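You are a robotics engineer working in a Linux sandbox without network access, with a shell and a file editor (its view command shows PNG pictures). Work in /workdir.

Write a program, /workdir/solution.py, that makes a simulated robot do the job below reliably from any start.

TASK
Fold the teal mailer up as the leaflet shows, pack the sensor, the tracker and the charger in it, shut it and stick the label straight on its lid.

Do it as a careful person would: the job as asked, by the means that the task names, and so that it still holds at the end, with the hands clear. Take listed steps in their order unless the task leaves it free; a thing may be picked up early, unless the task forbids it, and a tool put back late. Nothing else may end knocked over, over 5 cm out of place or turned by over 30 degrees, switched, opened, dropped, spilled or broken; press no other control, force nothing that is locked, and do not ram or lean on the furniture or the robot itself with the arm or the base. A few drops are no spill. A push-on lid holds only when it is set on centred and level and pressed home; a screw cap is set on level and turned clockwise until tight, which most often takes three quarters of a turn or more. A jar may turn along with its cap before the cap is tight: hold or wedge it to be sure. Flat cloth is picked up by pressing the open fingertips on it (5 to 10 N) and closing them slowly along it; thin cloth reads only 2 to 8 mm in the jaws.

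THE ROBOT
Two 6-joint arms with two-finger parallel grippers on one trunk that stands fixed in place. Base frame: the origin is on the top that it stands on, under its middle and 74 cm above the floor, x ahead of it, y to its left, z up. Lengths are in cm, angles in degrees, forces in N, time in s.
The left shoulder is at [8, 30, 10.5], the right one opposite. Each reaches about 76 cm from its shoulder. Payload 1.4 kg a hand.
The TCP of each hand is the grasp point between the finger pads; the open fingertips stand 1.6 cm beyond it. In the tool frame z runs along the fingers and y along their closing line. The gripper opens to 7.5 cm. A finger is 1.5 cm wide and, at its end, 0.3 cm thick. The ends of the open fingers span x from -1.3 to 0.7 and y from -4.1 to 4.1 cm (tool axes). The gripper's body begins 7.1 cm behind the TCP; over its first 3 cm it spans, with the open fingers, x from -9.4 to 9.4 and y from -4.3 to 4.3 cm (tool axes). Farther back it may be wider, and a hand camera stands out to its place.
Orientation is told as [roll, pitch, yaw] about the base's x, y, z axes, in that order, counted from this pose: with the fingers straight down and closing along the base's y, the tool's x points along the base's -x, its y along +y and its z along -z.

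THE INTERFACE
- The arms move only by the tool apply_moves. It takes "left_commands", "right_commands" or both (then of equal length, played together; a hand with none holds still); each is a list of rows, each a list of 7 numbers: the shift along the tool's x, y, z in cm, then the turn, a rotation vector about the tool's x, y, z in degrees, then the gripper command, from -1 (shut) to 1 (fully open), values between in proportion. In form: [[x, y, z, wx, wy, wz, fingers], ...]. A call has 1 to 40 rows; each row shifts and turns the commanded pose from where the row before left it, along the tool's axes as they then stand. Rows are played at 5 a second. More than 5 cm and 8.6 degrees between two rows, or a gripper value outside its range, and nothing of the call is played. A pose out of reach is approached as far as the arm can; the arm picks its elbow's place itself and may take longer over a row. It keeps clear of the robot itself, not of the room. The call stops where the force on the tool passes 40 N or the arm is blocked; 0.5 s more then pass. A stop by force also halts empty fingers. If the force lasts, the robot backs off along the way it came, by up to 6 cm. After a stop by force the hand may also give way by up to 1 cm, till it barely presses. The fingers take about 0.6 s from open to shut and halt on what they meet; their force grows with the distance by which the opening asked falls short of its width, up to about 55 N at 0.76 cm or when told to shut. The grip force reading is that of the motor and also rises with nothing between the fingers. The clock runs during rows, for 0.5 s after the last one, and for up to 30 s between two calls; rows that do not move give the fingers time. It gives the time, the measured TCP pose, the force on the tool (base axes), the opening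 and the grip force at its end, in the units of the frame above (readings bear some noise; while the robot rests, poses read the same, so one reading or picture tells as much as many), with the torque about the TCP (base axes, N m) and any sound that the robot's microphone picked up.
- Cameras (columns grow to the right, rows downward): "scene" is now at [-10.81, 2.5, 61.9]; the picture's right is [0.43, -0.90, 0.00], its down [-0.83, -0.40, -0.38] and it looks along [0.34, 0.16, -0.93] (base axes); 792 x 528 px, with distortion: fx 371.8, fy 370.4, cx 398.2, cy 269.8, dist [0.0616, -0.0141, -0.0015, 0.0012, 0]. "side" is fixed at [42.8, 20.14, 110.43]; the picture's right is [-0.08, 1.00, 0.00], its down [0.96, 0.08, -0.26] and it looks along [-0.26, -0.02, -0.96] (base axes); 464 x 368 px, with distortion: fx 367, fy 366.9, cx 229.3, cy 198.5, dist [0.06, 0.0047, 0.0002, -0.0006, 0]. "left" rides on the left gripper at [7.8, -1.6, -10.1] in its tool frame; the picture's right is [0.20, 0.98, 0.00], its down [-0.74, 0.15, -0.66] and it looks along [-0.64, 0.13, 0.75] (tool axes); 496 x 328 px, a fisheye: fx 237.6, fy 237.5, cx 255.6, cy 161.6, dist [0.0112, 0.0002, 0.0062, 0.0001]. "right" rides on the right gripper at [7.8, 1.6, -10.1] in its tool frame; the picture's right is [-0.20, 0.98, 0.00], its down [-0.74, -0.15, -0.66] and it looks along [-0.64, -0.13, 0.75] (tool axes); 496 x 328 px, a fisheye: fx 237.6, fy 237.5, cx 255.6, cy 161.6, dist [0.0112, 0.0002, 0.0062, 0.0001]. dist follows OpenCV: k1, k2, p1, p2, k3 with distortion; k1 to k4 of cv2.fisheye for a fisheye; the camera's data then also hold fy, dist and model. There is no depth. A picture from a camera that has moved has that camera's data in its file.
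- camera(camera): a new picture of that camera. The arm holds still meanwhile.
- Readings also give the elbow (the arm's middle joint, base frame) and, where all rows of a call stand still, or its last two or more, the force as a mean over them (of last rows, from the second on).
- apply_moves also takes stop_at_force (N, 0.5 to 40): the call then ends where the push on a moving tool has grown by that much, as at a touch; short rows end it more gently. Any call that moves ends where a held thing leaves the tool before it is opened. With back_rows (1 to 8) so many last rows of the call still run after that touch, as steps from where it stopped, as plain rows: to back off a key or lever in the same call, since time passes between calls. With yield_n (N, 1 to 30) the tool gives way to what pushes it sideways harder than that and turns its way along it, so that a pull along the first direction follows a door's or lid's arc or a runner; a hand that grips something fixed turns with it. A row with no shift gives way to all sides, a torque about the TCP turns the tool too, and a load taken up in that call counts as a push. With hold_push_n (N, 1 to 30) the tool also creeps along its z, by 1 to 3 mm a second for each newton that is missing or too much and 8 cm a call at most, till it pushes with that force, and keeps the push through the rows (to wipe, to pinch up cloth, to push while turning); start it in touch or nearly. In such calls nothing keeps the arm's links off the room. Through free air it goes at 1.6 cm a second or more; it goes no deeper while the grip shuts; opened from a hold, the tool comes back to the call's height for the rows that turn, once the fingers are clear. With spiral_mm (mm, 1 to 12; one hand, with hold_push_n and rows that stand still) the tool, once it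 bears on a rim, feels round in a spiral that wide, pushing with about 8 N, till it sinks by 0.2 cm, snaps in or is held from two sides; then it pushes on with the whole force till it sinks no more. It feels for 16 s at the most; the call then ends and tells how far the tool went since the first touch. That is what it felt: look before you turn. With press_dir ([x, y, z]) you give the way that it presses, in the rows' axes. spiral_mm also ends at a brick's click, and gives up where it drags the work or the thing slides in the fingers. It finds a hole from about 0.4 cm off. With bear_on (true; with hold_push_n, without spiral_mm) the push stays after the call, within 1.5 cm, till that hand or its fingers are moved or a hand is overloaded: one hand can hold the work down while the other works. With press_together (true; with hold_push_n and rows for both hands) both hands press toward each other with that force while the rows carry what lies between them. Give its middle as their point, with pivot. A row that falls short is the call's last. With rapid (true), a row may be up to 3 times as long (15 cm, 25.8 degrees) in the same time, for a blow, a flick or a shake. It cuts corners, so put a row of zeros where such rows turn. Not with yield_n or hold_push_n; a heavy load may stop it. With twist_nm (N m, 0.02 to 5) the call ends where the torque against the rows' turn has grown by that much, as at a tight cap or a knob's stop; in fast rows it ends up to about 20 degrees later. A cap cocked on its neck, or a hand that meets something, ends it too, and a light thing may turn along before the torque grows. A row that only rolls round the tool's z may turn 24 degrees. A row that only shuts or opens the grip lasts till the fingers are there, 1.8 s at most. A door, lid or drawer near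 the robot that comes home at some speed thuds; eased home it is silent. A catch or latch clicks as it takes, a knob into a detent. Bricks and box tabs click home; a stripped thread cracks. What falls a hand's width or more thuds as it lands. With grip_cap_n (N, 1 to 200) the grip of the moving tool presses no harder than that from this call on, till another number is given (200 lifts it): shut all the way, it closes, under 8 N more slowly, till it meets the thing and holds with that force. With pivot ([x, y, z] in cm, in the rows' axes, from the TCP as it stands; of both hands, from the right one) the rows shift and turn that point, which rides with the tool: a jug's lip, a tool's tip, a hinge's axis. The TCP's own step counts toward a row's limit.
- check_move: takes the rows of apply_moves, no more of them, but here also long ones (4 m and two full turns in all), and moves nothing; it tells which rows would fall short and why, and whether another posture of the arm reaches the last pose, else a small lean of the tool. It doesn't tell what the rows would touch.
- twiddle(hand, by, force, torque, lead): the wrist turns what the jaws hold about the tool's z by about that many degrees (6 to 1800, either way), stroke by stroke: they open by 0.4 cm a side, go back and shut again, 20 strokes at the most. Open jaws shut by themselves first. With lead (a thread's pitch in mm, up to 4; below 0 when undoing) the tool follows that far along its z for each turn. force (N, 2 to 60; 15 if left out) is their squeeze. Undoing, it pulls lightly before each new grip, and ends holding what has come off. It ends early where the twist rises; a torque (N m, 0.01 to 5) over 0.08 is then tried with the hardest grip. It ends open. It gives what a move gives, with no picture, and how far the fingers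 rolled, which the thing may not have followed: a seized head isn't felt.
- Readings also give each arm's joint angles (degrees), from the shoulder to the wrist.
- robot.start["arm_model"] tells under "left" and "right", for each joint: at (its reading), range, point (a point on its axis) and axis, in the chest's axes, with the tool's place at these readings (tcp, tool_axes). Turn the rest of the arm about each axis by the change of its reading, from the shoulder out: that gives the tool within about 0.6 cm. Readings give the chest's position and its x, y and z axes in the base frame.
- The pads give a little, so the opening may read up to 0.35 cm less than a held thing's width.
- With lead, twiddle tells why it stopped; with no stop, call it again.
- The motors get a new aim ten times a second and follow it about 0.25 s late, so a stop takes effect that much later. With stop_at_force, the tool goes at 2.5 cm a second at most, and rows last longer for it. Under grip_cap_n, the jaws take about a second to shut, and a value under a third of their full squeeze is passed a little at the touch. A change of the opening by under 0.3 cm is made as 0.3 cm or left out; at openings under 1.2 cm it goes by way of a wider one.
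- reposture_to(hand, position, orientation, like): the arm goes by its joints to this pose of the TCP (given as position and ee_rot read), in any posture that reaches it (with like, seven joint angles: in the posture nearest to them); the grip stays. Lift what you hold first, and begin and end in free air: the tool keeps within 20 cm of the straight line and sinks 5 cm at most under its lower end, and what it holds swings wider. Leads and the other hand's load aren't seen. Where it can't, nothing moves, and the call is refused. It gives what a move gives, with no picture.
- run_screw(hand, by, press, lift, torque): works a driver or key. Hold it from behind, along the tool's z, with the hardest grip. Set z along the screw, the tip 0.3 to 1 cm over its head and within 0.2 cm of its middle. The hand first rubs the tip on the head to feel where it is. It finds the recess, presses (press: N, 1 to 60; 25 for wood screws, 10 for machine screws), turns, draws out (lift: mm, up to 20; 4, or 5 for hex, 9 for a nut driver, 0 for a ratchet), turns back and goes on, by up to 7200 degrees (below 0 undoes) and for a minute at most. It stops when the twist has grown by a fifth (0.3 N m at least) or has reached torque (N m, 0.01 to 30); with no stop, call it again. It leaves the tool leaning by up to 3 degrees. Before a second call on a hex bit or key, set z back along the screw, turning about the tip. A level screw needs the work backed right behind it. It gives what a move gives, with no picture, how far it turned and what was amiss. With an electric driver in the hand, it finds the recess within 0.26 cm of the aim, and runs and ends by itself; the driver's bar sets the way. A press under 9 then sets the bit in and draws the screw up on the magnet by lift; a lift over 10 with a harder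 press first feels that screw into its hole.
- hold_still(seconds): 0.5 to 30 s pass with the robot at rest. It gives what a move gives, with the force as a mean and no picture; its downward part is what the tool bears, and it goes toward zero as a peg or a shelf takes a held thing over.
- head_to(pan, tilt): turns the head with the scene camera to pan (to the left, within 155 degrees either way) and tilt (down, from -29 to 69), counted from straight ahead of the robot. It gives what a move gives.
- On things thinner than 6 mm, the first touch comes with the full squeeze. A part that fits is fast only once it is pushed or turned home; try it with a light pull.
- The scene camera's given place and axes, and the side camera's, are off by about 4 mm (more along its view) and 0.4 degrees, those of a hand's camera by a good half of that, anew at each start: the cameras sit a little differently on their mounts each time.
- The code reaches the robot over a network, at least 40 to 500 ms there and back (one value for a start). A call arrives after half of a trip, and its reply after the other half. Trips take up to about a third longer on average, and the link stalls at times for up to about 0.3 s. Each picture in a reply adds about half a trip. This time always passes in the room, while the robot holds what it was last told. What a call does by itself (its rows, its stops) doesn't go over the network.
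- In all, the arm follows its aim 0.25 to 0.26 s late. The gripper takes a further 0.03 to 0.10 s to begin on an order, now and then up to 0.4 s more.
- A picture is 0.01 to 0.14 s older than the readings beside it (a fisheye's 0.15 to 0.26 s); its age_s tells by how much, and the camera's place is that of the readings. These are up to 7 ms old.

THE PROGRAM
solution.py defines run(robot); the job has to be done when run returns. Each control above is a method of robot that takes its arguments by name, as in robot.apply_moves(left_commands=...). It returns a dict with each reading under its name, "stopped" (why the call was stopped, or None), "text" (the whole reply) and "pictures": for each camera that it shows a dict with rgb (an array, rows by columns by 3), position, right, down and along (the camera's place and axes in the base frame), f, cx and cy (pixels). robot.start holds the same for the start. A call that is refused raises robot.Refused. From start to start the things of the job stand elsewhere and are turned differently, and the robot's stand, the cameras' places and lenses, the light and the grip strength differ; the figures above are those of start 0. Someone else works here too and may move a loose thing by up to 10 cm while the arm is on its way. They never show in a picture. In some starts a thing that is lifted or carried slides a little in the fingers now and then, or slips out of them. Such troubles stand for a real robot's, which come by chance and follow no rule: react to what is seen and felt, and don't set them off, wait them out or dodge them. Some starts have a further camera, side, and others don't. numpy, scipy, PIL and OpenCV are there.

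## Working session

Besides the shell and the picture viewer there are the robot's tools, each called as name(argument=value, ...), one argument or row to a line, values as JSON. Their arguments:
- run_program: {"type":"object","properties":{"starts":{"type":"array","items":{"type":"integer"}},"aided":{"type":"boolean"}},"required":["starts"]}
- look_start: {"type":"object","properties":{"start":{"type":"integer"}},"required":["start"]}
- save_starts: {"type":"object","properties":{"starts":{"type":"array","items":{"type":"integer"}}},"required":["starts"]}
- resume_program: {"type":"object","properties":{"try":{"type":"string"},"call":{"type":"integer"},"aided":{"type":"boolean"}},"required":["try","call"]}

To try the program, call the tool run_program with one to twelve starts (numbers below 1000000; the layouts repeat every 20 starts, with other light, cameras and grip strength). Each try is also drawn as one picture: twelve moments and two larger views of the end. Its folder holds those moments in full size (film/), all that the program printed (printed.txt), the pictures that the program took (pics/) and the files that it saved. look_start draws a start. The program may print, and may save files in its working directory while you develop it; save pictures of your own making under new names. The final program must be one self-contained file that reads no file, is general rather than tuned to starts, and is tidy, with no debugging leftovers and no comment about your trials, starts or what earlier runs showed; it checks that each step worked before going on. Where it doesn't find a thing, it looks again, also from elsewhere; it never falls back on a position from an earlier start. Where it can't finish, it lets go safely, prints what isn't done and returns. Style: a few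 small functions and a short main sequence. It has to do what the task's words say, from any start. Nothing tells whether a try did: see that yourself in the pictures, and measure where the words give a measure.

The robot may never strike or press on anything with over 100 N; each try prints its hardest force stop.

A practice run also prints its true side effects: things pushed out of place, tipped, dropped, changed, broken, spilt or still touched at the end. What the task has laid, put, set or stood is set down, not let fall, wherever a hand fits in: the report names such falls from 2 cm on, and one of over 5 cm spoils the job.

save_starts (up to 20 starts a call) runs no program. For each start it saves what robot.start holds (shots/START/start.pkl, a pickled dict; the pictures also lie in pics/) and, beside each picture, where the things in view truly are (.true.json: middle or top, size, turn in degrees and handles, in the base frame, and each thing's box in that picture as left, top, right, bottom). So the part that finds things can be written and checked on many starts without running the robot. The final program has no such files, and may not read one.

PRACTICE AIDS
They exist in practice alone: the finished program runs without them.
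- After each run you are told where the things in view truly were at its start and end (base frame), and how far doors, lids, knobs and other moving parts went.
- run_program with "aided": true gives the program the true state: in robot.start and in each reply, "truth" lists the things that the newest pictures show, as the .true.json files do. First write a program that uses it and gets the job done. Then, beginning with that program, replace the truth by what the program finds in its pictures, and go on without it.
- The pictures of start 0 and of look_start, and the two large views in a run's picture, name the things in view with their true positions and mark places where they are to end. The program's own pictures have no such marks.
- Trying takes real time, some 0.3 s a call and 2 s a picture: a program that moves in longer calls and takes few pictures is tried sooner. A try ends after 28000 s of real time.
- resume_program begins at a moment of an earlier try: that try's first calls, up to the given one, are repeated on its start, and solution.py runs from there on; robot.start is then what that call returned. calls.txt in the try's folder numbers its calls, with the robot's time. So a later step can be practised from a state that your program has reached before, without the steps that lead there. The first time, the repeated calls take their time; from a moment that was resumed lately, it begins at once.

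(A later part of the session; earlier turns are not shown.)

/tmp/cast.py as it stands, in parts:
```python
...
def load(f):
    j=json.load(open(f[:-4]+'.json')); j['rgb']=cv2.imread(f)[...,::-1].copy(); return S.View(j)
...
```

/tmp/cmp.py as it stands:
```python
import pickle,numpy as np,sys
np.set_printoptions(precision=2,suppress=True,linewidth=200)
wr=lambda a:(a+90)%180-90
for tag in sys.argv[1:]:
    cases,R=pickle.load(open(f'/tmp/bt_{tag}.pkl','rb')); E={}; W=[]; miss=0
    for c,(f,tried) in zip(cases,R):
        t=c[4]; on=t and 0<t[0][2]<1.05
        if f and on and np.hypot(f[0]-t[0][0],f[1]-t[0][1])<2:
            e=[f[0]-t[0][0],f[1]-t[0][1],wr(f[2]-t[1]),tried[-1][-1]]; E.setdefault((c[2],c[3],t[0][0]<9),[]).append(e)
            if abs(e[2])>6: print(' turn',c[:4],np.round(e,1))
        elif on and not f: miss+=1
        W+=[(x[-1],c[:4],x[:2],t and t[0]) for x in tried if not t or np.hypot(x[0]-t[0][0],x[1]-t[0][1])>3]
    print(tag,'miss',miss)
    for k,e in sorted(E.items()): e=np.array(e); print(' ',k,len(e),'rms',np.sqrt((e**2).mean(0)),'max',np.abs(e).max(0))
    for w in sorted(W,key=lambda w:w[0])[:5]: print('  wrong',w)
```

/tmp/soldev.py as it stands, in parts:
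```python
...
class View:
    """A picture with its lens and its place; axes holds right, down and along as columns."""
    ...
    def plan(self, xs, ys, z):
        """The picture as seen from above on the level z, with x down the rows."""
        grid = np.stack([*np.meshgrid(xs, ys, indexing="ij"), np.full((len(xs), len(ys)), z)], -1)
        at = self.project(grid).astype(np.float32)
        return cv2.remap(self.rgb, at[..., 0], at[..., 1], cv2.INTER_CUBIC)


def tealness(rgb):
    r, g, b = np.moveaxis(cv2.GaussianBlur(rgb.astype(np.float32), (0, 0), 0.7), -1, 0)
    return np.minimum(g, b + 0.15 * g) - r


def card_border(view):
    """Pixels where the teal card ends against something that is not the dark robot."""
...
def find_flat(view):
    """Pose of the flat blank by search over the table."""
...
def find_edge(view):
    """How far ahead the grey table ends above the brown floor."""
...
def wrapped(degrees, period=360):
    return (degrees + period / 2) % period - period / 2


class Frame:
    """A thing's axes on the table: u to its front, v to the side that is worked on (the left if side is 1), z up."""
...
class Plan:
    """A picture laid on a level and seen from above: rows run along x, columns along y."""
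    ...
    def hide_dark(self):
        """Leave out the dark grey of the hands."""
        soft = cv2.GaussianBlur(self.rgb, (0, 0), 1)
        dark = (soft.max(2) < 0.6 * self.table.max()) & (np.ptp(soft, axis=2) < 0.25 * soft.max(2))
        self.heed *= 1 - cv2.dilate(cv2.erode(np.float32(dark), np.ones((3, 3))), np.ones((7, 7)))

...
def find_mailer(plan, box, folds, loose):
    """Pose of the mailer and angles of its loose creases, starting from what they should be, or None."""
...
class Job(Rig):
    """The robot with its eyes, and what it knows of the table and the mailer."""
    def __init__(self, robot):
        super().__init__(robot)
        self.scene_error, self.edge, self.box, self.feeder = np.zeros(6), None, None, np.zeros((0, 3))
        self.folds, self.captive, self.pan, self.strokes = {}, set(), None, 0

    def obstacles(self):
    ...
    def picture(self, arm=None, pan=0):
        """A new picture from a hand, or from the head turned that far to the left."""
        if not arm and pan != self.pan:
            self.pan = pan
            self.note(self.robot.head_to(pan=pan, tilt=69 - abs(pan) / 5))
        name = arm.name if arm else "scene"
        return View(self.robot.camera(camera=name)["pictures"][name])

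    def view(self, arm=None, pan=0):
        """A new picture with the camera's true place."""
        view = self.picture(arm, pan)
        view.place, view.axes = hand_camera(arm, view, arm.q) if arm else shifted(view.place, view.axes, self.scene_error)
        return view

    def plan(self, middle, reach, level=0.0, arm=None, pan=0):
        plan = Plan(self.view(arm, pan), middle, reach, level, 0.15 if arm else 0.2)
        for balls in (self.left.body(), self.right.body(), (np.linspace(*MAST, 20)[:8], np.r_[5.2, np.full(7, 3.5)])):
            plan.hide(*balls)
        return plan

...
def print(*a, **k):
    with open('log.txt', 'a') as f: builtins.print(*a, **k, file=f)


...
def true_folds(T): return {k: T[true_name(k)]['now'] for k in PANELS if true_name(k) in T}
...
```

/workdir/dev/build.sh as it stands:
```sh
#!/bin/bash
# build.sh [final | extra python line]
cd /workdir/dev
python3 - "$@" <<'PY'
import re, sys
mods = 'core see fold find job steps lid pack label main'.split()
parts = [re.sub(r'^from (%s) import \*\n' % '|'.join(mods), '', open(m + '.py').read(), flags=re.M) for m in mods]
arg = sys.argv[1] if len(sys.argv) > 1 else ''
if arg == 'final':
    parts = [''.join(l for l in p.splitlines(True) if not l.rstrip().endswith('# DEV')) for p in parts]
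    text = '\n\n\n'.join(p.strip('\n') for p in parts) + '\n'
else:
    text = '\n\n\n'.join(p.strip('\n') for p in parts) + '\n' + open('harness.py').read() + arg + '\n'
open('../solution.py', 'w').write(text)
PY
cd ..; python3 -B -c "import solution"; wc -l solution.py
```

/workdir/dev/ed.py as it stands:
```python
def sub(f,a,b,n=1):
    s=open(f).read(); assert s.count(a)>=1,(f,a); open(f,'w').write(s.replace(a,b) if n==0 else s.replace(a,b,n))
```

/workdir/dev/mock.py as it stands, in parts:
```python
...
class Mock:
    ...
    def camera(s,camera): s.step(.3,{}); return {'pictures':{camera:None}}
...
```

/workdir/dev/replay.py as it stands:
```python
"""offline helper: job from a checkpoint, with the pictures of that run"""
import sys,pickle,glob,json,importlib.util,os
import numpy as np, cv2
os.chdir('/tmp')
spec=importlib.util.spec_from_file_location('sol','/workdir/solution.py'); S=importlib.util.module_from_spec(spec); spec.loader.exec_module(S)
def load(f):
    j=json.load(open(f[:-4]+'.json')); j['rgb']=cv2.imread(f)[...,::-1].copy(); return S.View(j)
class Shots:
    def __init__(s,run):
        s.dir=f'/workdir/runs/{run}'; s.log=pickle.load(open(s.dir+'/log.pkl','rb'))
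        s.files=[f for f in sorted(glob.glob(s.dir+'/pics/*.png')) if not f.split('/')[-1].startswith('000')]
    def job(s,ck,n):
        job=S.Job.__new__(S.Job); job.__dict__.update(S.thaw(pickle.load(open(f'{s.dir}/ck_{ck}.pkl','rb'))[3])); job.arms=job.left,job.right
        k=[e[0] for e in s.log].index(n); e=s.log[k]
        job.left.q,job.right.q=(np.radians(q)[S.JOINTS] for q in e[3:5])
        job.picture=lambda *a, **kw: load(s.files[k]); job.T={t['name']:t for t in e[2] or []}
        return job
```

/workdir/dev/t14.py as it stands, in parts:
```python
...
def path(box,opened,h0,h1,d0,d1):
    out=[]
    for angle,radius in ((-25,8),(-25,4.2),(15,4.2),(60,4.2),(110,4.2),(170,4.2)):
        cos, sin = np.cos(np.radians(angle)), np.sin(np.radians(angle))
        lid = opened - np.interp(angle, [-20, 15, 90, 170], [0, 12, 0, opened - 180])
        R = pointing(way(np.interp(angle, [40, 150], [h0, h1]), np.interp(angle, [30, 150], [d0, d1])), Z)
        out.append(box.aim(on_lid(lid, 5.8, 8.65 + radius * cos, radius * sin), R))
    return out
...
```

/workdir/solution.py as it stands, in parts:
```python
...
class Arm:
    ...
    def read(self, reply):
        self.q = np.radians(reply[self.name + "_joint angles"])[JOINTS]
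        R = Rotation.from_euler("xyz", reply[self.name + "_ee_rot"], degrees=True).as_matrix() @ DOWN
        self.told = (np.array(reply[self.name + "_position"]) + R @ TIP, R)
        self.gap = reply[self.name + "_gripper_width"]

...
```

View /tmp/v.png

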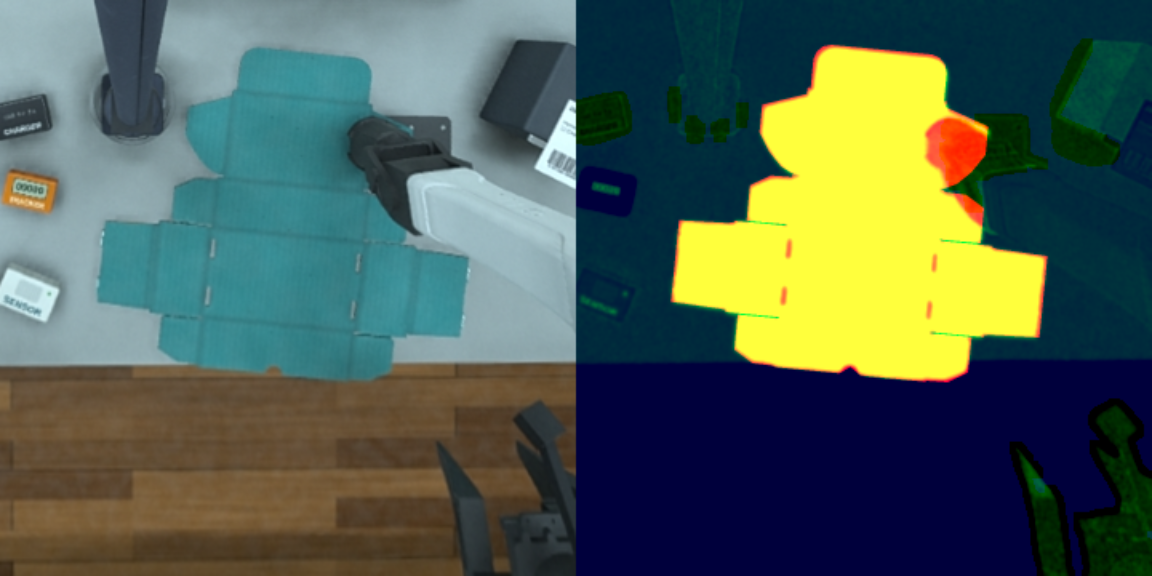

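```bash
cd /workdir/dev; cat > /tmp/e.py <<'E'
from ed import sub
sub('see.py','''def tealness(rgb):''','''def white_balance(view):
    """Gains of red, green and blue that turn the table grey."""
    rgb = view.plan(np.arange(-8, 32), np.arange(-36, 60), 0).reshape(-1, 3)
    rgb = rgb[rgb.max(1) > 0]
    table = np.median(rgb[rgb.min(1) >= 0.8 * np.percentile(rgb.min(1), 90)], 0)
    return table.mean() / table


def tealness(rgb):''')
sub('job.py','''        return View(self.robot.camera(camera=name)["pictures"][name])
''','''        view = View(self.robot.camera(camera=name)["pictures"][name])
        if name not in self.gains:
            self.gains[name] = white_balance(view)
        view.rgb = np.uint8(np.minimum(view.rgb * self.gains[name] + 0.5, 255))
        return view
''')
sub('job.py','''        self.folds, self.captive, self.pan, self.strokes = {}, set(), None, 0
''','''        self.folds, self.captive, self.pan, self.strokes, self.gains = {}, set(), None, 0, {}
''')
sub('job.py','''        """A new picture from a hand, or from the head turned that far to the left."""''','''        """A new picture, free of colour cast, from a hand or from the head turned that far to the left."""''')
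E
PYTHONPATH=. python3 /tmp/e.py; ./build.sh; cp ../solution.py /tmp/soldev.py; cat > /tmp/cast2.py <<'E'
import sys; sys.path.insert(0,'/tmp')
from cast import *
np.set_printoptions(precision=3,suppress=True,linewidth=200)
seen={}
for d in sorted(glob.glob('/workdir/runs/0[4-6]*_start*')):
    n=int(d.split('start')[-1])
    if os.path.exists(d+'/pics/002_scene.png') and os.path.exists(d+'/pics/000_left.png'): seen[n]=d
R={c:[] for c in ('scene','left','right')}
for n,d in seen.items():
    for c in R:
        fs=[f for f in sorted(glob.glob(f'{d}/pics/*_{c}.png')) if '/000_' not in f]
        fs=fs[:4]+fs[4::max(1,len(fs)//3)][:3]
        g=np.array([S.white_balance(load(f)) for f in fs])
        R[c].append((n,g[0],np.abs(g[0]-np.median(g,0)).max(),np.abs(g-g[0]).max()))
for c,r in R.items():
    G=np.array([x[1] for x in r]); print(c,len(r),'median',np.median(G,0),'sd',G.std(0),'first-vs-median max',max(x[2] for x in r).round(3),'any',np.percentile([x[3] for x in r],[50,90,100]))
    for x in sorted(r,key=lambda x:-np.abs(x[1]-1).max())[:6]: print('   ',x)
E
time python3 /tmp/cast2.py
```

```text
1872 solution.py
scene 114 median [0.99  0.985 1.024] sd [0.033 0.009 0.033] first-vs-median max 0.005 any [0.004 0.005 0.007]
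    (99, array([0.867, 1.028, 1.145]), np.float64(0.003394123606889732), np.float64(0.005758189800743274))
    (55, array([0.893, 0.997, 1.14 ]), np.float64(0.002903225806451415), np.float64(0.006666666666666599))
    (143, array([1.13 , 0.962, 0.93 ]), np.float64(0.0), np.float64(0.0008767156418163502))
    (124, array([0.932, 0.982, 1.1  ]), np.float64(0.0025110715427111296), np.float64(0.007441681125891719))
    (54, array([0.928, 0.99 , 1.097]), np.float64(0.0011738906088749612), np.float64(0.003839522078854296))
    (145, array([0.951, 0.969, 1.092]), np.float64(0.0006492857856357226), np.float64(0.004115226337448541))
left 114 median [0.993 0.985 1.023] sd [0.031 0.008 0.032] first-vs-median max 0.01 any [0.005 0.009 0.028]
    (109, array([0.923, 0.979, 1.117]), np.float64(0.0020584677419352992), np.float64(0.0065004770992367344))
    (100, array([0.925, 0.99 , 1.101]), np.float64(0.0004607513564519605), np.float64(0.003115066751430362))
    (71, array([0.934, 0.983, 1.096]), np.float64(0.0017472181595038494), np.float64(0.005056537665233396))
    (119, array([0.947, 0.977, 1.087]), np.float64(0.0033822622510216727), np.float64(0.005278668350658933))
    (92, array([0.93 , 0.996, 1.086]), np.float64(0.0009240759240760621), np.float64(0.0024819305394845337))
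    (124, array([0.946, 0.981, 1.083]), np.float64(0.0021655763591247323), np.float64(0.005994005994005902))
right 114 median [0.993 0.984 1.024] sd [0.032 0.009 0.032] first-vs-median max 0.012 any [0.006 0.011 0.015]
    (48, array([0.852, 1.026, 1.175]), np.float64(0.0015728596373756343), np.float64(0.006971677559912903))
    (114, array([0.935, 0.987, 1.09 ]), np.float64(0.0022971794126199763), np.float64(0.004463230615398772))
    (100, array([0.941, 0.981, 1.09 ]), np.float64(0.0009597637504613621), np.float64(0.0048696127065034345))
    (81, array([0.94 , 0.984, 1.086]), np.float64(0.002215883305532129), np.float64(0.010557684120902522))
    (111, array([0.931, 0.994, 1.086]), np.float64(0.002614745295792975), np.float64(0.007508558979147262))
    (12, array([1.085, 0.98 , 0.945]), np.float64(0.000942692724381855), np.float64(0.004337857098593245))
real	0m25.525s
user	0m20.765s
sys	0m0.520s
```

```bash
cd /workdir/dev; cat > /tmp/e.py <<'E'
from ed import sub
sub('replay.py','''    j=json.load(open(f[:-4]+'.json')); j['rgb']=cv2.imread(f)[...,::-1].copy(); return S.View(j)
''','''    j=json.load(open(f[:-4]+'.json')); j['rgb']=cv2.imread(f)[...,::-1].copy(); v=S.View(j)
    if BALANCE[0]: v.rgb=np.uint8(np.minimum(v.rgb*S.white_balance(v)+0.5,255))
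    return v
BALANCE=[True]
''')
E
PYTHONPATH=. python3 /tmp/e.py; cat > /tmp/bm.py <<'E'
import sys; sys.path.insert(0,'/workdir/dev')
from replay import *
import replay
from multiprocessing import Pool
np.set_printoptions(precision=2,suppress=True,linewidth=200)
S.Job.compare=lambda *a: None
runs=['057_start99','065_start120','065_start121','066_start124','066_start126','066_start128','058_start104','058_start109','057_start100']
runs=[r for r in runs if os.path.exists(f'/workdir/runs/{r}/log.pkl')]+[os.path.basename(d) for d in glob.glob('/workdir/runs/05[3-4]_start5[45]')+glob.glob('/workdir/runs/05[3-4]_start48')]
def one(run):
    sh=Shots(run); out=[]
    for ck in ('1_0','2_1','2_2','3_2','4_1','4_2','5_1','5_3','6_3'):
        p=f'{sh.dir}/ck_{ck}.pkl'
        if not os.path.exists(p): continue
        n=pickle.load(open(p,'rb'))[2]; n=max(e[0] for e in sh.log if e[1]=='scene' and e[0]<=n); r=[]
        for b in (False,True):
            replay.BALANCE[0]=b; job=sh.job(ck,n); loose=[k for k in job.folds if k not in job.captive]
            plan=job.plan((job.box.x,job.box.y),36); plan.hide_dark(); f=S.find_mailer(plan,job.box,job.folds,loose)
            t=job.T.get('teal mailer'); T=S.true_folds(job.T)
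            r.append([min(plan.dbg[0]),np.hypot(f[0].x-t['centre'][0],f[0].y-t['centre'][1]),abs(S.wrapped(f[0].yaw-t['yaw']+90)),max([abs(f[1][k]-T[k]) for k in loose if k in T]+[0])] if t and f else [np.nan]*4)
        out.append(r)
    return np.array(out)
if __name__=='__main__':
    with Pool(2) as p: R=p.map(one,runs)
    for run,r in zip(runs,R): print(run,len(r),'mean',np.nanmean(r[:,0],0),np.nanmean(r[:,1],0),'max',np.nanmax(r[:,0],0),np.nanmax(r[:,1],0))
    r=np.vstack(R); print('ALL',np.nanmean(r,0))
    for b in (False,True):
        replay.BALANCE[0]=b
        for k in ('002','004','021','023','025'):
            v=load(f'/workdir/runs/069_start143/pics/{k}_scene.png'); pl=S.Plan(v,(23,18.9),36); pl.hide_dark(); f=S.find_mailer(pl,S.Frame(23,18.9,-6),{},[])
            print(b,k,len(S.card_border(v)),S.find_flat(v),pl.dbg[0],S.find_edge(v) if k in('021','004') else '')
E
time python3 /tmp/bm.py 2>&1 | tail -30
```

```text
numpy/_core/fromnumeric.py:3860: RuntimeWarning: Mean of empty slice.
  return _methods._mean(a, axis=axis, dtype=dtype,
numpy/_core/_methods.py:144: RuntimeWarning: invalid value encountered in scalar divide
  ret = ret.dtype.type(ret / rcount)
057_start99 9 mean [5.89 0.45 0.73 5.81] [3.31 0.41 0.63 5.54] max [19.9   0.59  1.92 10.7 ] [14.    0.55  1.61 10.64]
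065_start120 8 mean [1.43 0.19 0.4  3.19] [1.26 0.18 0.36 3.04] max [2.7  0.32 0.74 9.71] [2.2  0.29 0.53 9.73]
065_start121 9 mean [1.74 0.29 0.33 2.59] [1.81 0.3  0.33 2.78] max [8.5  0.38 0.8  8.38] [8.5  0.4  0.89 8.34]
066_start126 9 mean [1.34 0.08 0.38 2.98] [1.53 0.12 0.43 3.39] max [4.2  0.13 0.76 8.81] [5.2  0.17 0.83 8.75]
066_start128 8 mean [1.19 0.1  0.27 2.53] [1.34 0.12 0.33 3.09] max [2.   0.18 0.6  8.35] [2.3  0.22 0.94 8.38]
058_start104 9 mean [1.44 0.24 0.32 3.48] [1.54 0.22 0.37 3.81] max [5.6  0.31 0.8  8.2 ] [5.8  0.32 0.99 8.27]
058_start109 9 mean [2.8  0.39 0.54 4.39] [2.46 0.35 0.52 3.73] max [11.8   0.65  1.21 10.39] [10.6   0.52  1.11 10.49]
ALL [[2.29 0.25 0.43 3.59]
 [1.91 0.24 0.43 3.64]]
False 002 78 None [60.9, 60.9, 61.1, 61.2] 
False 004 85 [21.69 18.19 -5.79] [57.7, 57.7, 57.7, 57.7] nan
False 021 84 None [57.8, 57.8, 57.8, 57.8] nan
False 023 79 [21.95 18.05 -5.71] [58.8, 58.8, 58.9, 58.9] 
False 025 87 [21.55 18.49 -5.88] [61.4, 61.4, 61.4, 61.4] 
True 002 222 [21.84 18.19 -5.92] [13.2, 13.2, 13.2, 13.3] 
True 004 228 [21.82 18.22 -5.79] [7.2, 7.2, 7.3, 7.2] 32.65000000000006
True 021 230 [21.82 18.22 -5.8 ] [7.3, 7.3, 7.3, 7.3] 32.65000000000006
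True 023 215 [22.05 18.   -5.77] [6.6, 6.6, 6.6, 6.6] 
True 025 247 [21.64 18.46 -5.91] [6.8, 6.8, 7.0, 6.8] 
real	1m11.021s
user	2m8.306s
sys	0m1.519s
```

```bash
cd /workdir/dev; time python3 bench_things2.py wb | grep -v '^miss' ; python3 /tmp/cmp.py share wb | grep -E 'miss|turn'; python3 bench_label.py wb | tail -12
```

```text
('charger', 'right', False) 14 rms [0.83 0.29 2.39 1.26] max [1.28 0.7  5.77 2.03]
('charger', 'right', True) 75 rms [0.34 0.34 6.43 0.75] max [ 1.41  1.32 51.11  3.  ]
('charger', 'scene', False) 13 rms [0.28 0.27 1.17 0.32] max [0.51 0.45 2.45 0.55]
('charger', 'scene', True) 81 rms [0.14 0.29 0.95 0.43] max [0.46 0.89 4.43 1.46]
('sensor', 'right', False) 13 rms [0.29 0.35 0.75 0.71] max [0.68 0.94 1.53 1.15]
('sensor', 'scene', False) 12 rms [0.27 0.15 0.8  0.15] max [0.66 0.25 1.58 0.23]
('tracker', 'right', False) 9 rms [0.36 0.35 0.37 0.5 ] max [0.68 0.72 0.74 0.97]
('tracker', 'scene', False) 11 rms [0.22 0.23 0.78 0.3 ] max [0.33 0.38 1.61 0.7 ]
317 lowest wrong costs [3.69, 3.99, 4.1, 4.15, 4.17, 4.63, 4.84, 4.85, 4.91, 5.08]
 turn ('050_start27', 69, 'charger', 'right') [  1.1   0.6 -13.2   1.3]
 turn ('050_start27', 76, 'charger', 'right') [  1.2   0.6 -15.    1.5]
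 turn ('058_start104', 55, 'charger', 'right') [ 1.4  1.3 49.3  2.9]
share miss 24
 turn ('050_start27', 69, 'charger', 'right') [  1.1   0.6 -13.4   1.2]
 turn ('050_start27', 76, 'charger', 'right') [  1.2   0.6 -15.    1.5]
 turn ('058_start104', 55, 'charger', 'right') [ 1.4  1.3 51.1  3. ]
wb miss 24
far ('046_start0', 571, 'left', True) [-0.82  1.14] [1.33, 0.63, 1.0, 2.23]
miss ('046_start16', 378, 'left', True) [[0.94, 0.53, 0.89, 9.07]]
far ('053_start65', 387, 'scene', True) [ 0.25 -0.57] [1.57, 0.63, 1.0, 0.1]
far ('053_start65', 490, 'scene', True) [ 0.25 -0.58] [1.57, 0.63, 1.0, 0.11]
miss ('058_start111', 499, 'scene', True) [[0.94, 0.54, 1.0, 15.09]]
miss ('058_start111', 544, 'scene', True) [[0.96, 0.57, 1.0, 17.05]]
miss ('058_start111', 590, 'scene', True) [[0.95, 0.56, 1.0, 16.83]]
miss ('065_start120', 358, 'left', True) [[1.29, 0.73, 1.0, 9.46], [0.97, 0.69, 1.0, 24.29]]
('left', True) 3 mean [-0.81  1.16 -1.47  2.49] sd [0.02 0.01 0.12 0.19] max [0.82 1.17 1.63 2.67]
('scene', False) 178 mean [-0.07  0.05 -1.26  0.15] sd [0.19 0.15 0.49 0.04] max [0.6  0.35 2.8  0.3 ]
('scene', True) 159 mean [ 0.09  0.03 -0.58  0.23] sd [0.17 0.2  0.54 0.21] max [0.54 0.58 2.53 2.33]
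396 lowest wrong costs [15.09, 16.83, 17.05, 24.29]
real	3m41.396s
user	7m17.438s
sys	0m1.109s
```

```bash
cd /workdir/dev; sed -i 's/^BALANCE=\[True\]/BALANCE=[os.environ.get("WB","1")=="1"]/' replay.py; WB=0 python3 bench_label.py nowb | tail -12; cp ../solution.py old/sol070.py; ./build.sh final; cp ../solution.py old/final070.py; diff old/final069.py ../solution.py; python3 -c "import ast;ast.parse(open('/workdir/solution.py').read())"
```

```text
far ('046_start0', 571, 'left', True) [-0.82  1.17] [1.33, 0.62, 1.0, 2.08]
miss ('046_start16', 378, 'left', True) [[0.94, 0.53, 0.89, 8.85]]
far ('053_start65', 387, 'scene', True) [ 0.25 -0.57] [1.57, 0.63, 1.0, 0.1]
far ('053_start65', 490, 'scene', True) [ 0.25 -0.57] [1.57, 0.63, 1.0, 0.11]
miss ('058_start111', 499, 'scene', True) [[0.94, 0.54, 1.0, 15.09]]
miss ('058_start111', 544, 'scene', True) [[0.96, 0.57, 1.0, 17.04]]
miss ('058_start111', 590, 'scene', True) [[0.95, 0.56, 1.0, 16.83]]
miss ('065_start120', 358, 'left', True) [[1.29, 0.73, 1.0, 9.49], [0.97, 0.69, 1.0, 24.31]]
('left', True) 3 mean [-0.82  1.15 -1.53  2.51] sd [0.01 0.02 0.11 0.34] max [0.83 1.17 1.65 2.9 ]
('scene', False) 178 mean [-0.07  0.05 -1.26  0.15] sd [0.19 0.15 0.5  0.05] max [0.6  0.35 2.8  0.3 ]
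('scene', True) 159 mean [ 0.09  0.04 -0.57  0.22] sd [0.17 0.2  0.53 0.14] max [0.54 0.57 2.18 0.87]
396 lowest wrong costs [15.09, 16.83, 17.04, 24.31]
1622 solution.py
455a456,463
> def white_balance(view):
>     """Gains of red, green and blue that turn the table grey."""
>     rgb = view.plan(np.arange(-8, 32), np.arange(-36, 60), 0).reshape(-1, 3)
>     rgb = rgb[rgb.max(1) > 0]
>     table = np.median(rgb[rgb.min(1) >= 0.8 * np.percentile(rgb.min(1), 90)], 0)
>     return table.mean() / table
> 
> 
853c861
<         self.folds, self.captive, self.pan, self.strokes = {}, set(), None, 0
---
>         self.folds, self.captive, self.pan, self.strokes, self.gains = {}, set(), None, 0, {}
859c867
<         """A new picture from a hand, or from the head turned that far to the left."""
---
>         """A new picture, free of colour cast, from a hand or from the head turned that far to the left."""
864c872,876
<         return View(self.robot.camera(camera=name)["pictures"][name])
---
>         view = View(self.robot.camera(camera=name)["pictures"][name])
>         if name not in self.gains:
>             self.gains[name] = white_balance(view)
>         view.rgb = np.uint8(np.minimum(view.rgb * self.gains[name] + 0.5, 255))
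>         return view
```

run_program(
  starts=[143,148,149,150,151,152],
)

```text
start 143: the program ran to its end; ended at 1106 s after 479 calls; force stops 0; side effects: none; picture: runs/070_start143/film.png
truly, at the start (base frame, cm): teal mailer middle [23.0, 18.9, 0.2], turned 84.0 degrees; sensor middle [24.0, -12.9, 0.9], turned 67.0 degrees; teal mailer inside top [22.6, 19.0, 0.3], turned 84.0 degrees; tracker middle [11.5, -12.6, 0.9], turned 77.0 degrees; charger middle [2.4, -13.5, 0.9], turned 102.0 degrees; label middle [4.3, 49.1, 7.5], turned 64.0 degrees; teal mailer right front ear middle [32.9, 30.0, 0.2], turned to -0.0 degrees (shut 90.0, open 0.0); teal mailer front wall middle [31.7, 18.0, 0.2], turned to 0.0 degrees (shut 90.0, open 0.0); teal mailer right outer wall middle [24.4, 31.8, 0.2], turned to -0.0 degrees (shut 90.0, open 0.0); teal mailer right wall top middle [24.7, 35.3, 0.2], turned to 0.0 degrees (shut 90.0, open 0.0); teal mailer right inner wall middle [25.1, 38.7, 0.2], turned to 0.0 degrees (shut 90.0, open 0.0); teal mailer right back ear middle [15.6, 31.7, 0.2], turned to 0.0 degrees (shut 90.0, open 0.0); teal mailer left front ear middle [30.4, 6.1, 0.2], turned to -0.0 degrees (shut 90.0, open 0.0); teal mailer back wall middle [14.3, 19.8, 0.2], turned to -0.0 degrees (shut 90.0, open 0.0); teal mailer left outer wall middle [21.7, 6.0, 0.2], turned to -0.0 degrees (shut 90.0, open 0.0); teal mailer left wall top middle [21.3, 2.5, 0.2], turned to 0.0 degrees (shut 90.0, open 0.0)
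truly, at the end (base frame, cm): teal mailer middle [25.9, -5.4, 0.2], turned 35.0 degrees; sensor middle [29.7, -1.6, 1.2], turned 124.0 degrees; teal mailer inside top [25.7, -5.1, 0.3], turned 35.0 degrees; tracker middle [25.3, -4.9, 1.2], turned 125.0 degrees; charger middle [20.6, -7.3, 1.2], turned 122.0 degrees; label middle [26.7, -3.9, 6.4], turned -146.0 degrees; teal mailer front wall middle [29.2, -10.1, 3.3], turned to 89.5 degrees (shut 90.0, open 0.0); teal mailer left front ear middle [19.9, -13.5, 3.2], turned to 89.5 degrees (shut 90.0, open 0.0); teal mailer tuck flap middle [29.0, -9.9, 3.2], turned to 88.1 degrees (shut 90.0, open 0.0); teal mailer left wall top middle [18.1, -10.9, 6.5], turned to 84.9 degrees (shut 90.0, open 0.0); teal mailer left lid wing middle [18.7, -10.3, 3.9], turned to 89.1 degrees (shut 90.0, open 0.0); teal mailer left inner wall middle [18.4, -10.6, 3.4], turned to 94.4 degrees (shut 90.0, open 0.0); teal mailer left outer wall middle [17.8, -11.0, 3.3], turned to 89.6 degrees (shut 90.0, open 0.0); teal mailer lid middle [25.9, -5.4, 6.2], turned to 91.5 degrees (shut 90.0, open 0.0); teal mailer left back ear middle [16.4, -8.3, 3.1], turned to 89.5 degrees (shut 90.0, open 0.0); teal mailer right front ear middle [35.6, -2.6, 3.2], turned to 89.5 degrees (shut 90.0, open 0.0)
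truly, parts that move: teal mailer right front ear turns from 90 (shut) to 0 (open) degrees: -0 at the start, -73.9 to 156.1 on the way, 89.5 at the end; teal mailer front wall turns from 90 (shut) to 0 (open) degrees: 0 at the start, 0 to 159.7 on the way, 89.5 at the end; teal mailer right outer wall turns from 90 (shut) to 0 (open) degrees: -0 at the start, -0.4 to 90.5 on the way, 89.6 at the end; teal mailer right wall top turns from 90 (shut) to 0 (open) degrees: 0 at the start, -0.1 to 98.7 on the way, 87.3 at the end; teal mailer right inner wall turns from 90 (shut) to 0 (open) degrees: 0 at the start, 0 to 109.9 on the way, 92.1 at the end; teal mailer right back ear turns from 90 (shut) to 0 (open) degrees: 0 at the start, -76.6 to 157.9 on the way, 89.5 at the end; teal mailer left front ear turns from 90 (shut) to 0 (open) degrees: -0 at the start, -73.9 to 156.4 on the way, 89.5 at the end; teal mailer back wall turns from 90 (shut) to 0 (open) degrees: -0 at the start, -0.1 to 160.5 on the way, 90.9 at the end
Starting this step again: the tracker has been moved.
The mailer is folded, packed, shut and labelled.

start 148: the program ran to its end; ended at 1088 s after 469 calls; force stops 0; side effects: none; picture: runs/070_start148/film.png
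truly, at the start (base frame, cm): teal mailer middle [24.9, 21.1, 0.2], turned 95.0 degrees; sensor middle [23.3, -8.0, 0.9], turned 101.0 degrees; teal mailer inside top [24.5, 21.0, 0.3], turned 95.0 degrees; tracker middle [14.2, -15.3, 0.9], turned 48.0 degrees; charger middle [13.4, -0.5, 0.9], turned 131.0 degrees; label middle [3.2, 50.4, 7.5], turned 85.0 degrees; teal mailer right front ear middle [32.5, 33.8, 0.2], turned to -0.0 degrees (shut 90.0, open 0.0); teal mailer front wall middle [33.7, 21.8, 0.2], turned to -0.0 degrees (shut 90.0, open 0.0); teal mailer right outer wall middle [23.8, 34.0, 0.2], turned to -0.0 degrees (shut 90.0, open 0.0); teal mailer right wall top middle [23.5, 37.5, 0.2], turned to 0.0 degrees (shut 90.0, open 0.0); teal mailer left front ear middle [34.6, 9.9, 0.2], turned to -0.0 degrees (shut 90.0, open 0.0); teal mailer right inner wall middle [23.2, 40.9, 0.2], turned to 0.0 degrees (shut 90.0, open 0.0); teal mailer right back ear middle [15.3, 32.3, 0.2], turned to 0.0 degrees (shut 90.0, open 0.0); teal mailer left outer wall middle [26.1, 8.1, 0.2], turned to -0.0 degrees (shut 90.0, open 0.0); teal mailer back wall middle [16.1, 20.3, 0.2], turned to -0.0 degrees (shut 90.0, open 0.0); teal mailer left wall top middle [26.4, 4.7, 0.2], turned to 0.0 degrees (shut 90.0, open 0.0)
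truly, at the end (base frame, cm): teal mailer middle [25.5, -5.6, 0.2], turned 35.0 degrees; sensor middle [29.6, -1.5, 1.2], turned 126.0 degrees; teal mailer inside top [25.3, -5.2, 0.3], turned 35.0 degrees; tracker middle [25.1, -4.5, 1.2], turned 126.0 degrees; charger middle [20.6, -7.7, 1.2], turned 124.0 degrees; label middle [26.1, -4.1, 6.4], turned -144.0 degrees; teal mailer front wall middle [28.8, -10.2, 3.3], turned to 89.5 degrees (shut 90.0, open 0.0); teal mailer left front ear middle [19.5, -13.6, 3.2], turned to 89.5 degrees (shut 90.0, open 0.0); teal mailer tuck flap middle [28.6, -9.9, 3.2], turned to 88.1 degrees (shut 90.0, open 0.0); teal mailer left wall top middle [17.7, -11.0, 6.5], turned to 88.8 degrees (shut 90.0, open 0.0); teal mailer left lid wing middle [18.3, -10.5, 3.9], turned to 89.4 degrees (shut 90.0, open 0.0); teal mailer left outer wall middle [17.4, -11.2, 3.3], turned to 89.6 degrees (shut 90.0, open 0.0); teal mailer left inner wall middle [18.0, -10.8, 3.4], turned to 90.6 degrees (shut 90.0, open 0.0); teal mailer lid middle [25.5, -5.5, 6.2], turned to 91.5 degrees (shut 90.0, open 0.0); teal mailer left back ear middle [15.9, -8.5, 3.1], turned to 89.5 degrees (shut 90.0, open 0.0); teal mailer right front ear middle [35.1, -2.7, 3.2], turned to 89.5 degrees (shut 90.0, open 0.0)
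truly, parts that move: teal mailer right front ear turns from 90 (shut) to 0 (open) degrees: -0 at the start, -64.3 to 156.5 on the way, 89.5 at the end; teal mailer front wall turns from 90 (shut) to 0 (open) degrees: -0 at the start, -0 to 156.7 on the way, 89.5 at the end; teal mailer right outer wall turns from 90 (shut) to 0 (open) degrees: -0 at the start, -0.5 to 90.5 on the way, 89.6 at the end; teal mailer right wall top turns from 90 (shut) to 0 (open) degrees: 0 at the start, 0 to 99.1 on the way, 87.7 at the end; teal mailer left front ear turns from 90 (shut) to 0 (open) degrees: -0 at the start, -64.3 to 157 on the way, 89.5 at the end; teal mailer right inner wall turns from 90 (shut) to 0 (open) degrees: 0 at the start, 0 to 95.4 on the way, 91.7 at the end; teal mailer right back ear turns from 90 (shut) to 0 (open) degrees: 0 at the start, -75.8 to 157 on the way, 89.5 at the end; teal mailer left outer wall turns from 90 (shut) to 0 (open) degrees: -0 at the start, -0.1 to 90.5 on the way, 89.6 at the end
The mailer is folded, packed, shut and labelled.

start 149: the program ran to its end; ended at 1093 s after 484 calls; force stops 0; side effects: none; picture: runs/070_start149/film.png
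truly, at the start (base frame, cm): teal mailer middle [20.6, 16.5, 0.2], turned 113.0 degrees; sensor middle [27.3, -13.9, 0.9], turned 128.0 degrees; teal mailer inside top [20.3, 16.4, 0.3], turned 113.0 degrees; tracker middle [17.7, -15.9, 0.9], turned 77.0 degrees; charger middle [3.1, -14.0, 0.9], turned 117.0 degrees; label middle [16.9, 51.1, 7.5], turned 88.0 degrees; teal mailer front wall middle [28.7, 19.9, 0.2], turned to 0.0 degrees (shut 90.0, open 0.0); teal mailer right front ear middle [24.0, 30.9, 0.2], turned to -0.0 degrees (shut 90.0, open 0.0); teal mailer left front ear middle [33.2, 8.8, 0.2], turned to -0.0 degrees (shut 90.0, open 0.0); teal mailer right outer wall middle [15.6, 28.5, 0.2], turned to -0.0 degrees (shut 90.0, open 0.0); teal mailer right wall top middle [14.3, 31.8, 0.2], turned to 0.0 degrees (shut 90.0, open 0.0); teal mailer right inner wall middle [12.9, 34.9, 0.2], turned to 0.0 degrees (shut 90.0, open 0.0); teal mailer left outer wall middle [25.6, 4.5, 0.2], turned to -0.0 degrees (shut 90.0, open 0.0); teal mailer left inner wall middle [28.3, -1.8, 0.2], turned to 0.0 degrees (shut 90.0, open 0.0); teal mailer left wall top middle [27.0, 1.3, 0.2], turned to 0.0 degrees (shut 90.0, open 0.0); teal mailer back wall middle [12.5, 13.1, 0.2], turned to -0.0 degrees (shut 90.0, open 0.0)
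truly, at the end (base frame, cm): teal mailer middle [25.5, -5.6, 0.2], turned 37.0 degrees; sensor middle [29.5, -1.8, 1.2], turned 128.0 degrees; teal mailer inside top [25.2, -5.3, 0.3], turned 37.0 degrees; tracker middle [25.0, -4.9, 1.2], turned 127.0 degrees; charger middle [20.6, -7.8, 1.2], turned 127.0 degrees; label middle [26.7, -4.5, 6.4], turned -144.0 degrees; teal mailer left front ear middle [19.7, -13.9, 3.2], turned to 89.5 degrees (shut 90.0, open 0.0); teal mailer front wall middle [28.9, -10.2, 3.3], turned to 89.5 degrees (shut 90.0, open 0.0); teal mailer tuck flap middle [28.7, -10.0, 3.2], turned to 88.1 degrees (shut 90.0, open 0.0); teal mailer left wall top middle [17.8, -11.3, 6.5], turned to 86.4 degrees (shut 90.0, open 0.0); label feeder middle [12.8, 51.3, 3.8], turned 88.0 degrees; teal mailer left lid wing middle [18.4, -10.7, 3.9], turned to 89.1 degrees (shut 90.0, open 0.0); teal mailer left outer wall middle [17.6, -11.5, 3.3], turned to 89.6 degrees (shut 90.0, open 0.0); teal mailer left inner wall middle [18.1, -11.1, 3.4], turned to 92.9 degrees (shut 90.0, open 0.0); teal mailer lid middle [25.4, -5.6, 6.2], turned to 91.5 degrees (shut 90.0, open 0.0); teal mailer left back ear middle [16.0, -8.8, 3.1], turned to 89.5 degrees (shut 90.0, open 0.0)
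truly, parts that move: teal mailer front wall turns from 90 (shut) to 0 (open) degrees: 0 at the start, 0 to 158.6 on the way, 89.5 at the end; teal mailer right front ear turns from 90 (shut) to 0 (open) degrees: -0 at the start, -70.5 to 156.4 on the way, 89.5 at the end; teal mailer left front ear turns from 90 (shut) to 0 (open) degrees: -0 at the start, -70.5 to 156 on the way, 89.5 at the end; teal mailer right outer wall turns from 90 (shut) to 0 (open) degrees: -0 at the start, -0.5 to 90.5 on the way, 89.6 at the end; teal mailer right wall top turns from 90 (shut) to 0 (open) degrees: 0 at the start, 0 to 98.7 on the way, 86 at the end; teal mailer right inner wall turns from 90 (shut) to 0 (open) degrees: 0 at the start, 0 to 98.5 on the way, 93.3 at the end; teal mailer left outer wall turns from 90 (shut) to 0 (open) degrees: -0 at the start, -0.1 to 90.5 on the way, 89.6 at the end; teal mailer left inner wall turns from 90 (shut) to 0 (open) degrees: 0 at the start, -0.1 to 109.1 on the way, 92.9 at the end
The mailer is folded, packed, shut and labelled.

start 150: the program ran to its end; ended at 1072 s after 474 calls; force stops 0; side effects: none; picture: runs/070_start150/film.png
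truly, at the start (base frame, cm): teal mailer middle [23.6, 23.1, 0.2], turned 96.0 degrees; sensor middle [23.2, -17.6, 0.9], turned 116.0 degrees; teal mailer inside top [23.2, 23.0, 0.3], turned 96.0 degrees; tracker middle [14.3, -10.1, 0.9], turned 104.0 degrees; charger middle [3.5, -11.0, 0.9], turned 114.0 degrees; label middle [2.0, 48.1, 7.5], turned 85.0 degrees; teal mailer front wall middle [32.3, 24.0, 0.2], turned to 0.0 degrees (shut 90.0, open 0.0); teal mailer right front ear middle [30.9, 35.9, 0.2], turned to -0.0 degrees (shut 90.0, open 0.0); teal mailer left front ear middle [33.4, 12.0, 0.2], turned to -0.0 degrees (shut 90.0, open 0.0); teal mailer right outer wall middle [22.2, 36.0, 0.2], turned to -0.0 degrees (shut 90.0, open 0.0); teal mailer right wall top middle [21.8, 39.5, 0.2], turned to 0.0 degrees (shut 90.0, open 0.0); teal mailer right inner wall middle [21.5, 42.9, 0.2], turned to 0.0 degrees (shut 90.0, open 0.0); teal mailer left outer wall middle [24.9, 10.1, 0.2], turned to -0.0 degrees (shut 90.0, open 0.0); teal mailer back wall middle [14.8, 22.1, 0.2], turned to -0.0 degrees (shut 90.0, open 0.0); teal mailer right back ear middle [13.7, 34.1, 0.2], turned to 0.0 degrees (shut 90.0, open 0.0); teal mailer left wall top middle [25.3, 6.7, 0.2], turned to 0.0 degrees (shut 90.0, open 0.0)
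truly, at the end (base frame, cm): teal mailer middle [25.8, -5.6, 0.2], turned 35.0 degrees; sensor middle [29.9, -1.6, 1.2], turned 127.0 degrees; teal mailer inside top [25.6, -5.3, 0.3], turned 35.0 degrees; tracker middle [24.9, -4.9, 1.2], turned 125.0 degrees; charger middle [20.6, -7.7, 1.2], turned 123.0 degrees; label middle [26.6, -4.2, 6.4], turned -145.0 degrees; teal mailer front wall middle [29.1, -10.3, 3.3], turned to 89.5 degrees (shut 90.0, open 0.0); teal mailer left front ear middle [19.8, -13.7, 3.2], turned to 89.5 degrees (shut 90.0, open 0.0); teal mailer tuck flap middle [28.9, -10.0, 3.2], turned to 88.1 degrees (shut 90.0, open 0.0); teal mailer left wall top middle [18.0, -11.1, 6.5], turned to 88.0 degrees (shut 90.0, open 0.0); teal mailer left lid wing middle [18.6, -10.5, 3.9], turned to 89.2 degrees (shut 90.0, open 0.0); teal mailer left outer wall middle [17.7, -11.3, 3.3], turned to 89.6 degrees (shut 90.0, open 0.0); teal mailer left inner wall middle [18.3, -10.8, 3.4], turned to 91.3 degrees (shut 90.0, open 0.0); teal mailer lid middle [25.8, -5.6, 6.2], turned to 91.5 degrees (shut 90.0, open 0.0); teal mailer left back ear middle [16.2, -8.5, 3.1], turned to 89.5 degrees (shut 90.0, open 0.0); teal mailer right back ear middle [31.8, 2.4, 3.1], turned to 89.5 degrees (shut 90.0, open 0.0)
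truly, parts that move: teal mailer front wall turns from 90 (shut) to 0 (open) degrees: 0 at the start, 0 to 157.2 on the way, 89.5 at the end; teal mailer right front ear turns from 90 (shut) to 0 (open) degrees: -0 at the start, -65.6 to 156.8 on the way, 89.5 at the end; teal mailer left front ear turns from 90 (shut) to 0 (open) degrees: -0 at the start, -65.6 to 156.5 on the way, 89.5 at the end; teal mailer right outer wall turns from 90 (shut) to 0 (open) degrees: -0 at the start, -0.5 to 90.5 on the way, 89.6 at the end; teal mailer right wall top turns from 90 (shut) to 0 (open) degrees: 0 at the start, 0 to 98.3 on the way, 84.4 at the end; teal mailer right inner wall turns from 90 (shut) to 0 (open) degrees: 0 at the start, 0 to 100.3 on the way, 94.9 at the end; teal mailer left outer wall turns from 90 (shut) to 0 (open) degrees: -0 at the start, -0.1 to 90.5 on the way, 89.6 at the end; teal mailer back wall turns from 90 (shut) to 0 (open) degrees: -0 at the start, -0 to 160.4 on the way, 90.9 at the end
The mailer is folded, packed, shut and labelled.

start 151: the program ran to its end; ended at 1143 s after 511 calls; force stops 0; side effects: none; picture: runs/070_start151/film.png
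truly, at the start (base frame, cm): teal mailer middle [25.8, 9.1, 0.2], turned 92.0 degrees; sensor middle [24.7, -21.1, 0.9], turned 88.0 degrees; teal mailer inside top [25.4, 9.1, 0.3], turned 92.0 degrees; tracker middle [13.4, -19.8, 0.9], turned 118.0 degrees; charger middle [1.3, -14.4, 0.9], turned 87.0 degrees; label middle [13.2, 53.2, 7.5], turned 119.0 degrees; teal mailer right front ear middle [34.1, 21.3, 0.2], turned to -0.0 degrees (shut 90.0, open 0.0); teal mailer right inner wall middle [25.3, 29.0, 0.2], turned to 0.0 degrees (shut 90.0, open 0.0); teal mailer right wall top middle [25.4, 25.6, 0.2], turned to 0.0 degrees (shut 90.0, open 0.0); teal mailer right outer wall middle [25.5, 22.1, 0.2], turned to -0.0 degrees (shut 90.0, open 0.0); teal mailer front wall middle [34.6, 9.3, 0.2], turned to -0.0 degrees (shut 90.0, open 0.0); teal mailer left inner wall middle [26.4, -10.8, 0.2], turned to 0.0 degrees (shut 90.0, open 0.0); teal mailer right back ear middle [16.8, 20.8, 0.2], turned to 0.0 degrees (shut 90.0, open 0.0); teal mailer left wall top middle [26.3, -7.4, 0.2], turned to 0.0 degrees (shut 90.0, open 0.0); teal mailer left front ear middle [34.8, -2.6, 0.2], turned to -0.0 degrees (shut 90.0, open 0.0); teal mailer left outer wall middle [26.2, -3.9, 0.2], turned to -0.0 degrees (shut 90.0, open 0.0)
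truly, at the end (base frame, cm): teal mailer middle [25.6, -5.9, 0.2], turned 37.0 degrees; sensor middle [29.5, -2.3, 1.2], turned 126.0 degrees; teal mailer inside top [25.4, -5.6, 0.3], turned 37.0 degrees; tracker middle [24.6, -5.3, 1.2], turned 127.0 degrees; charger middle [20.4, -8.3, 1.2], turned 126.0 degrees; label middle [27.1, -4.7, 6.4], turned -143.0 degrees; teal mailer left front ear middle [20.0, -14.2, 3.2], turned to 89.5 degrees (shut 90.0, open 0.0); teal mailer front wall middle [29.1, -10.4, 3.3], turned to 89.4 degrees (shut 90.0, open 0.0); teal mailer tuck flap middle [28.9, -10.2, 3.2], turned to 88.1 degrees (shut 90.0, open 0.0); teal mailer left wall top middle [18.1, -11.7, 6.5], turned to 87.3 degrees (shut 90.0, open 0.0); teal mailer left lid wing middle [18.6, -11.1, 3.9], turned to 89.1 degrees (shut 90.0, open 0.0); teal mailer left outer wall middle [17.8, -11.9, 3.3], turned to 89.6 degrees (shut 90.0, open 0.0); teal mailer left inner wall middle [18.4, -11.4, 3.4], turned to 92.0 degrees (shut 90.0, open 0.0); teal mailer lid middle [25.6, -5.8, 6.2], turned to 91.5 degrees (shut 90.0, open 0.0); label feeder middle [9.7, 51.2, 3.8], turned 119.0 degrees; teal mailer left back ear middle [16.2, -9.2, 3.1], turned to 89.5 degrees (shut 90.0, open 0.0)
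truly, parts that move: teal mailer right front ear turns from 90 (shut) to 0 (open) degrees: -0 at the start, -76.3 to 157 on the way, 89.5 at the end; teal mailer right inner wall turns from 90 (shut) to 0 (open) degrees: 0 at the start, 0 to 97.8 on the way, 93.3 at the end; teal mailer right wall top turns from 90 (shut) to 0 (open) degrees: 0 at the start, 0 to 98.6 on the way, 86.1 at the end; teal mailer right outer wall turns from 90 (shut) to 0 (open) degrees: -0 at the start, -0.3 to 90.5 on the way, 89.6 at the end; teal mailer front wall turns from 90 (shut) to 0 (open) degrees: -0 at the start, -1.1 to 160.5 on the way, 89.4 at the end; teal mailer left inner wall turns from 90 (shut) to 0 (open) degrees: 0 at the start, 0 to 96.3 on the way, 92 at the end; teal mailer right back ear turns from 90 (shut) to 0 (open) degrees: 0 at the start, -77.3 to 157 on the way, 89.5 at the end; teal mailer left wall top turns from 90 (shut) to 0 (open) degrees: 0 at the start, 0 to 98.4 on the way, 87.3 at the end
The mailer is folded, packed, shut and labelled.

start 152: the program ran to its end; ended at 1157 s after 518 calls; force stops 0; side effects: none; picture: runs/070_start152/film.png
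truly, at the start (base frame, cm): teal mailer middle [21.9, 18.1, 0.2], turned 119.0 degrees; sensor middle [22.1, -15.2, 0.9], turned 74.0 degrees; teal mailer inside top [21.6, 17.9, 0.3], turned 119.0 degrees; tracker middle [13.0, -16.4, 0.9], turned 87.0 degrees; charger middle [3.3, -10.4, 0.9], turned 64.0 degrees; label middle [14.9, 51.8, 7.5], turned 59.0 degrees; teal mailer front wall middle [29.7, 22.2, 0.2], turned to 0.0 degrees (shut 90.0, open 0.0); teal mailer right front ear middle [23.8, 32.7, 0.2], turned to -0.0 degrees (shut 90.0, open 0.0); teal mailer left front ear middle [35.3, 11.7, 0.2], turned to -0.0 degrees (shut 90.0, open 0.0); teal mailer right outer wall middle [15.7, 29.5, 0.2], turned to -0.0 degrees (shut 90.0, open 0.0); teal mailer left outer wall middle [28.2, 6.6, 0.2], turned to -0.0 degrees (shut 90.0, open 0.0); teal mailer left wall top middle [29.8, 3.6, 0.2], turned to 0.0 degrees (shut 90.0, open 0.0); teal mailer left inner wall middle [31.5, 0.6, 0.2], turned to 0.0 degrees (shut 90.0, open 0.0); teal mailer back wall middle [14.2, 13.8, 0.2], turned to -0.0 degrees (shut 90.0, open 0.0); teal mailer right back ear middle [8.6, 24.5, 0.2], turned to 0.0 degrees (shut 90.0, open 0.0); teal mailer left back ear middle [20.1, 3.4, 0.2], turned to 0.0 degrees (shut 90.0, open 0.0)
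truly, at the end (base frame, cm): teal mailer middle [26.0, -5.6, 0.2], turned 35.0 degrees; sensor middle [30.2, -1.5, 1.2], turned -54.0 degrees; teal mailer inside top [25.8, -5.3, 0.3], turned 35.0 degrees; tracker middle [25.6, -4.7, 1.2], turned 126.0 degrees; charger middle [21.2, -7.6, 1.2], turned 123.0 degrees; label middle [27.0, -4.2, 6.4], turned -146.0 degrees; teal mailer left front ear middle [20.1, -13.7, 3.2], turned to 89.5 degrees (shut 90.0, open 0.0); teal mailer front wall middle [29.3, -10.3, 3.3], turned to 89.4 degrees (shut 90.0, open 0.0); teal mailer tuck flap middle [29.1, -10.0, 3.2], turned to 88.1 degrees (shut 90.0, open 0.0); teal mailer left wall top middle [18.2, -11.1, 6.5], turned to 87.3 degrees (shut 90.0, open 0.0); teal mailer left lid wing middle [18.9, -10.5, 3.9], turned to 91.1 degrees (shut 90.0, open 0.0); teal mailer left outer wall middle [18.0, -11.3, 3.3], turned to 89.6 degrees (shut 90.0, open 0.0); teal mailer left inner wall middle [18.5, -10.8, 3.4], turned to 92.0 degrees (shut 90.0, open 0.0); teal mailer lid middle [26.0, -5.6, 6.2], turned to 91.5 degrees (shut 90.0, open 0.0); label feeder middle [11.4, 53.9, 3.8], turned 59.0 degrees; teal mailer left back ear middle [16.5, -8.5, 3.1], turned to 89.5 degrees (shut 90.0, open 0.0)
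truly, parts that move: teal mailer front wall turns from 90 (shut) to 0 (open) degrees: 0 at the start, 0 to 150.7 on the way, 89.4 at the end; teal mailer right front ear turns from 90 (shut) to 0 (open) degrees: -0 at the start, -43.3 to 156.7 on the way, 89.5 at the end; teal mailer left front ear turns from 90 (shut) to 0 (open) degrees: -0 at the start, -43.3 to 157.1 on the way, 89.5 at the end; teal mailer right outer wall turns from 90 (shut) to 0 (open) degrees: -0 at the start, -0.4 to 90.5 on the way, 89.6 at the end; teal mailer left outer wall turns from 90 (shut) to 0 (open) degrees: -0 at the start, -0.1 to 90.5 on the way, 89.6 at the end; teal mailer left wall top turns from 90 (shut) to 0 (open) degrees: 0 at the start, 0 to 99.2 on the way, 87.3 at the end; teal mailer left inner wall turns from 90 (shut) to 0 (open) degrees: 0 at the start, 0 to 94.3 on the way, 92 at the end; teal mailer back wall turns from 90 (shut) to 0 (open) degrees: -0 at the start, -0.1 to 160 on the way, 90.9 at the end
Starting this step again: the sensor had to be turned first.
The mailer is folded, packed, shut and labelled.
```

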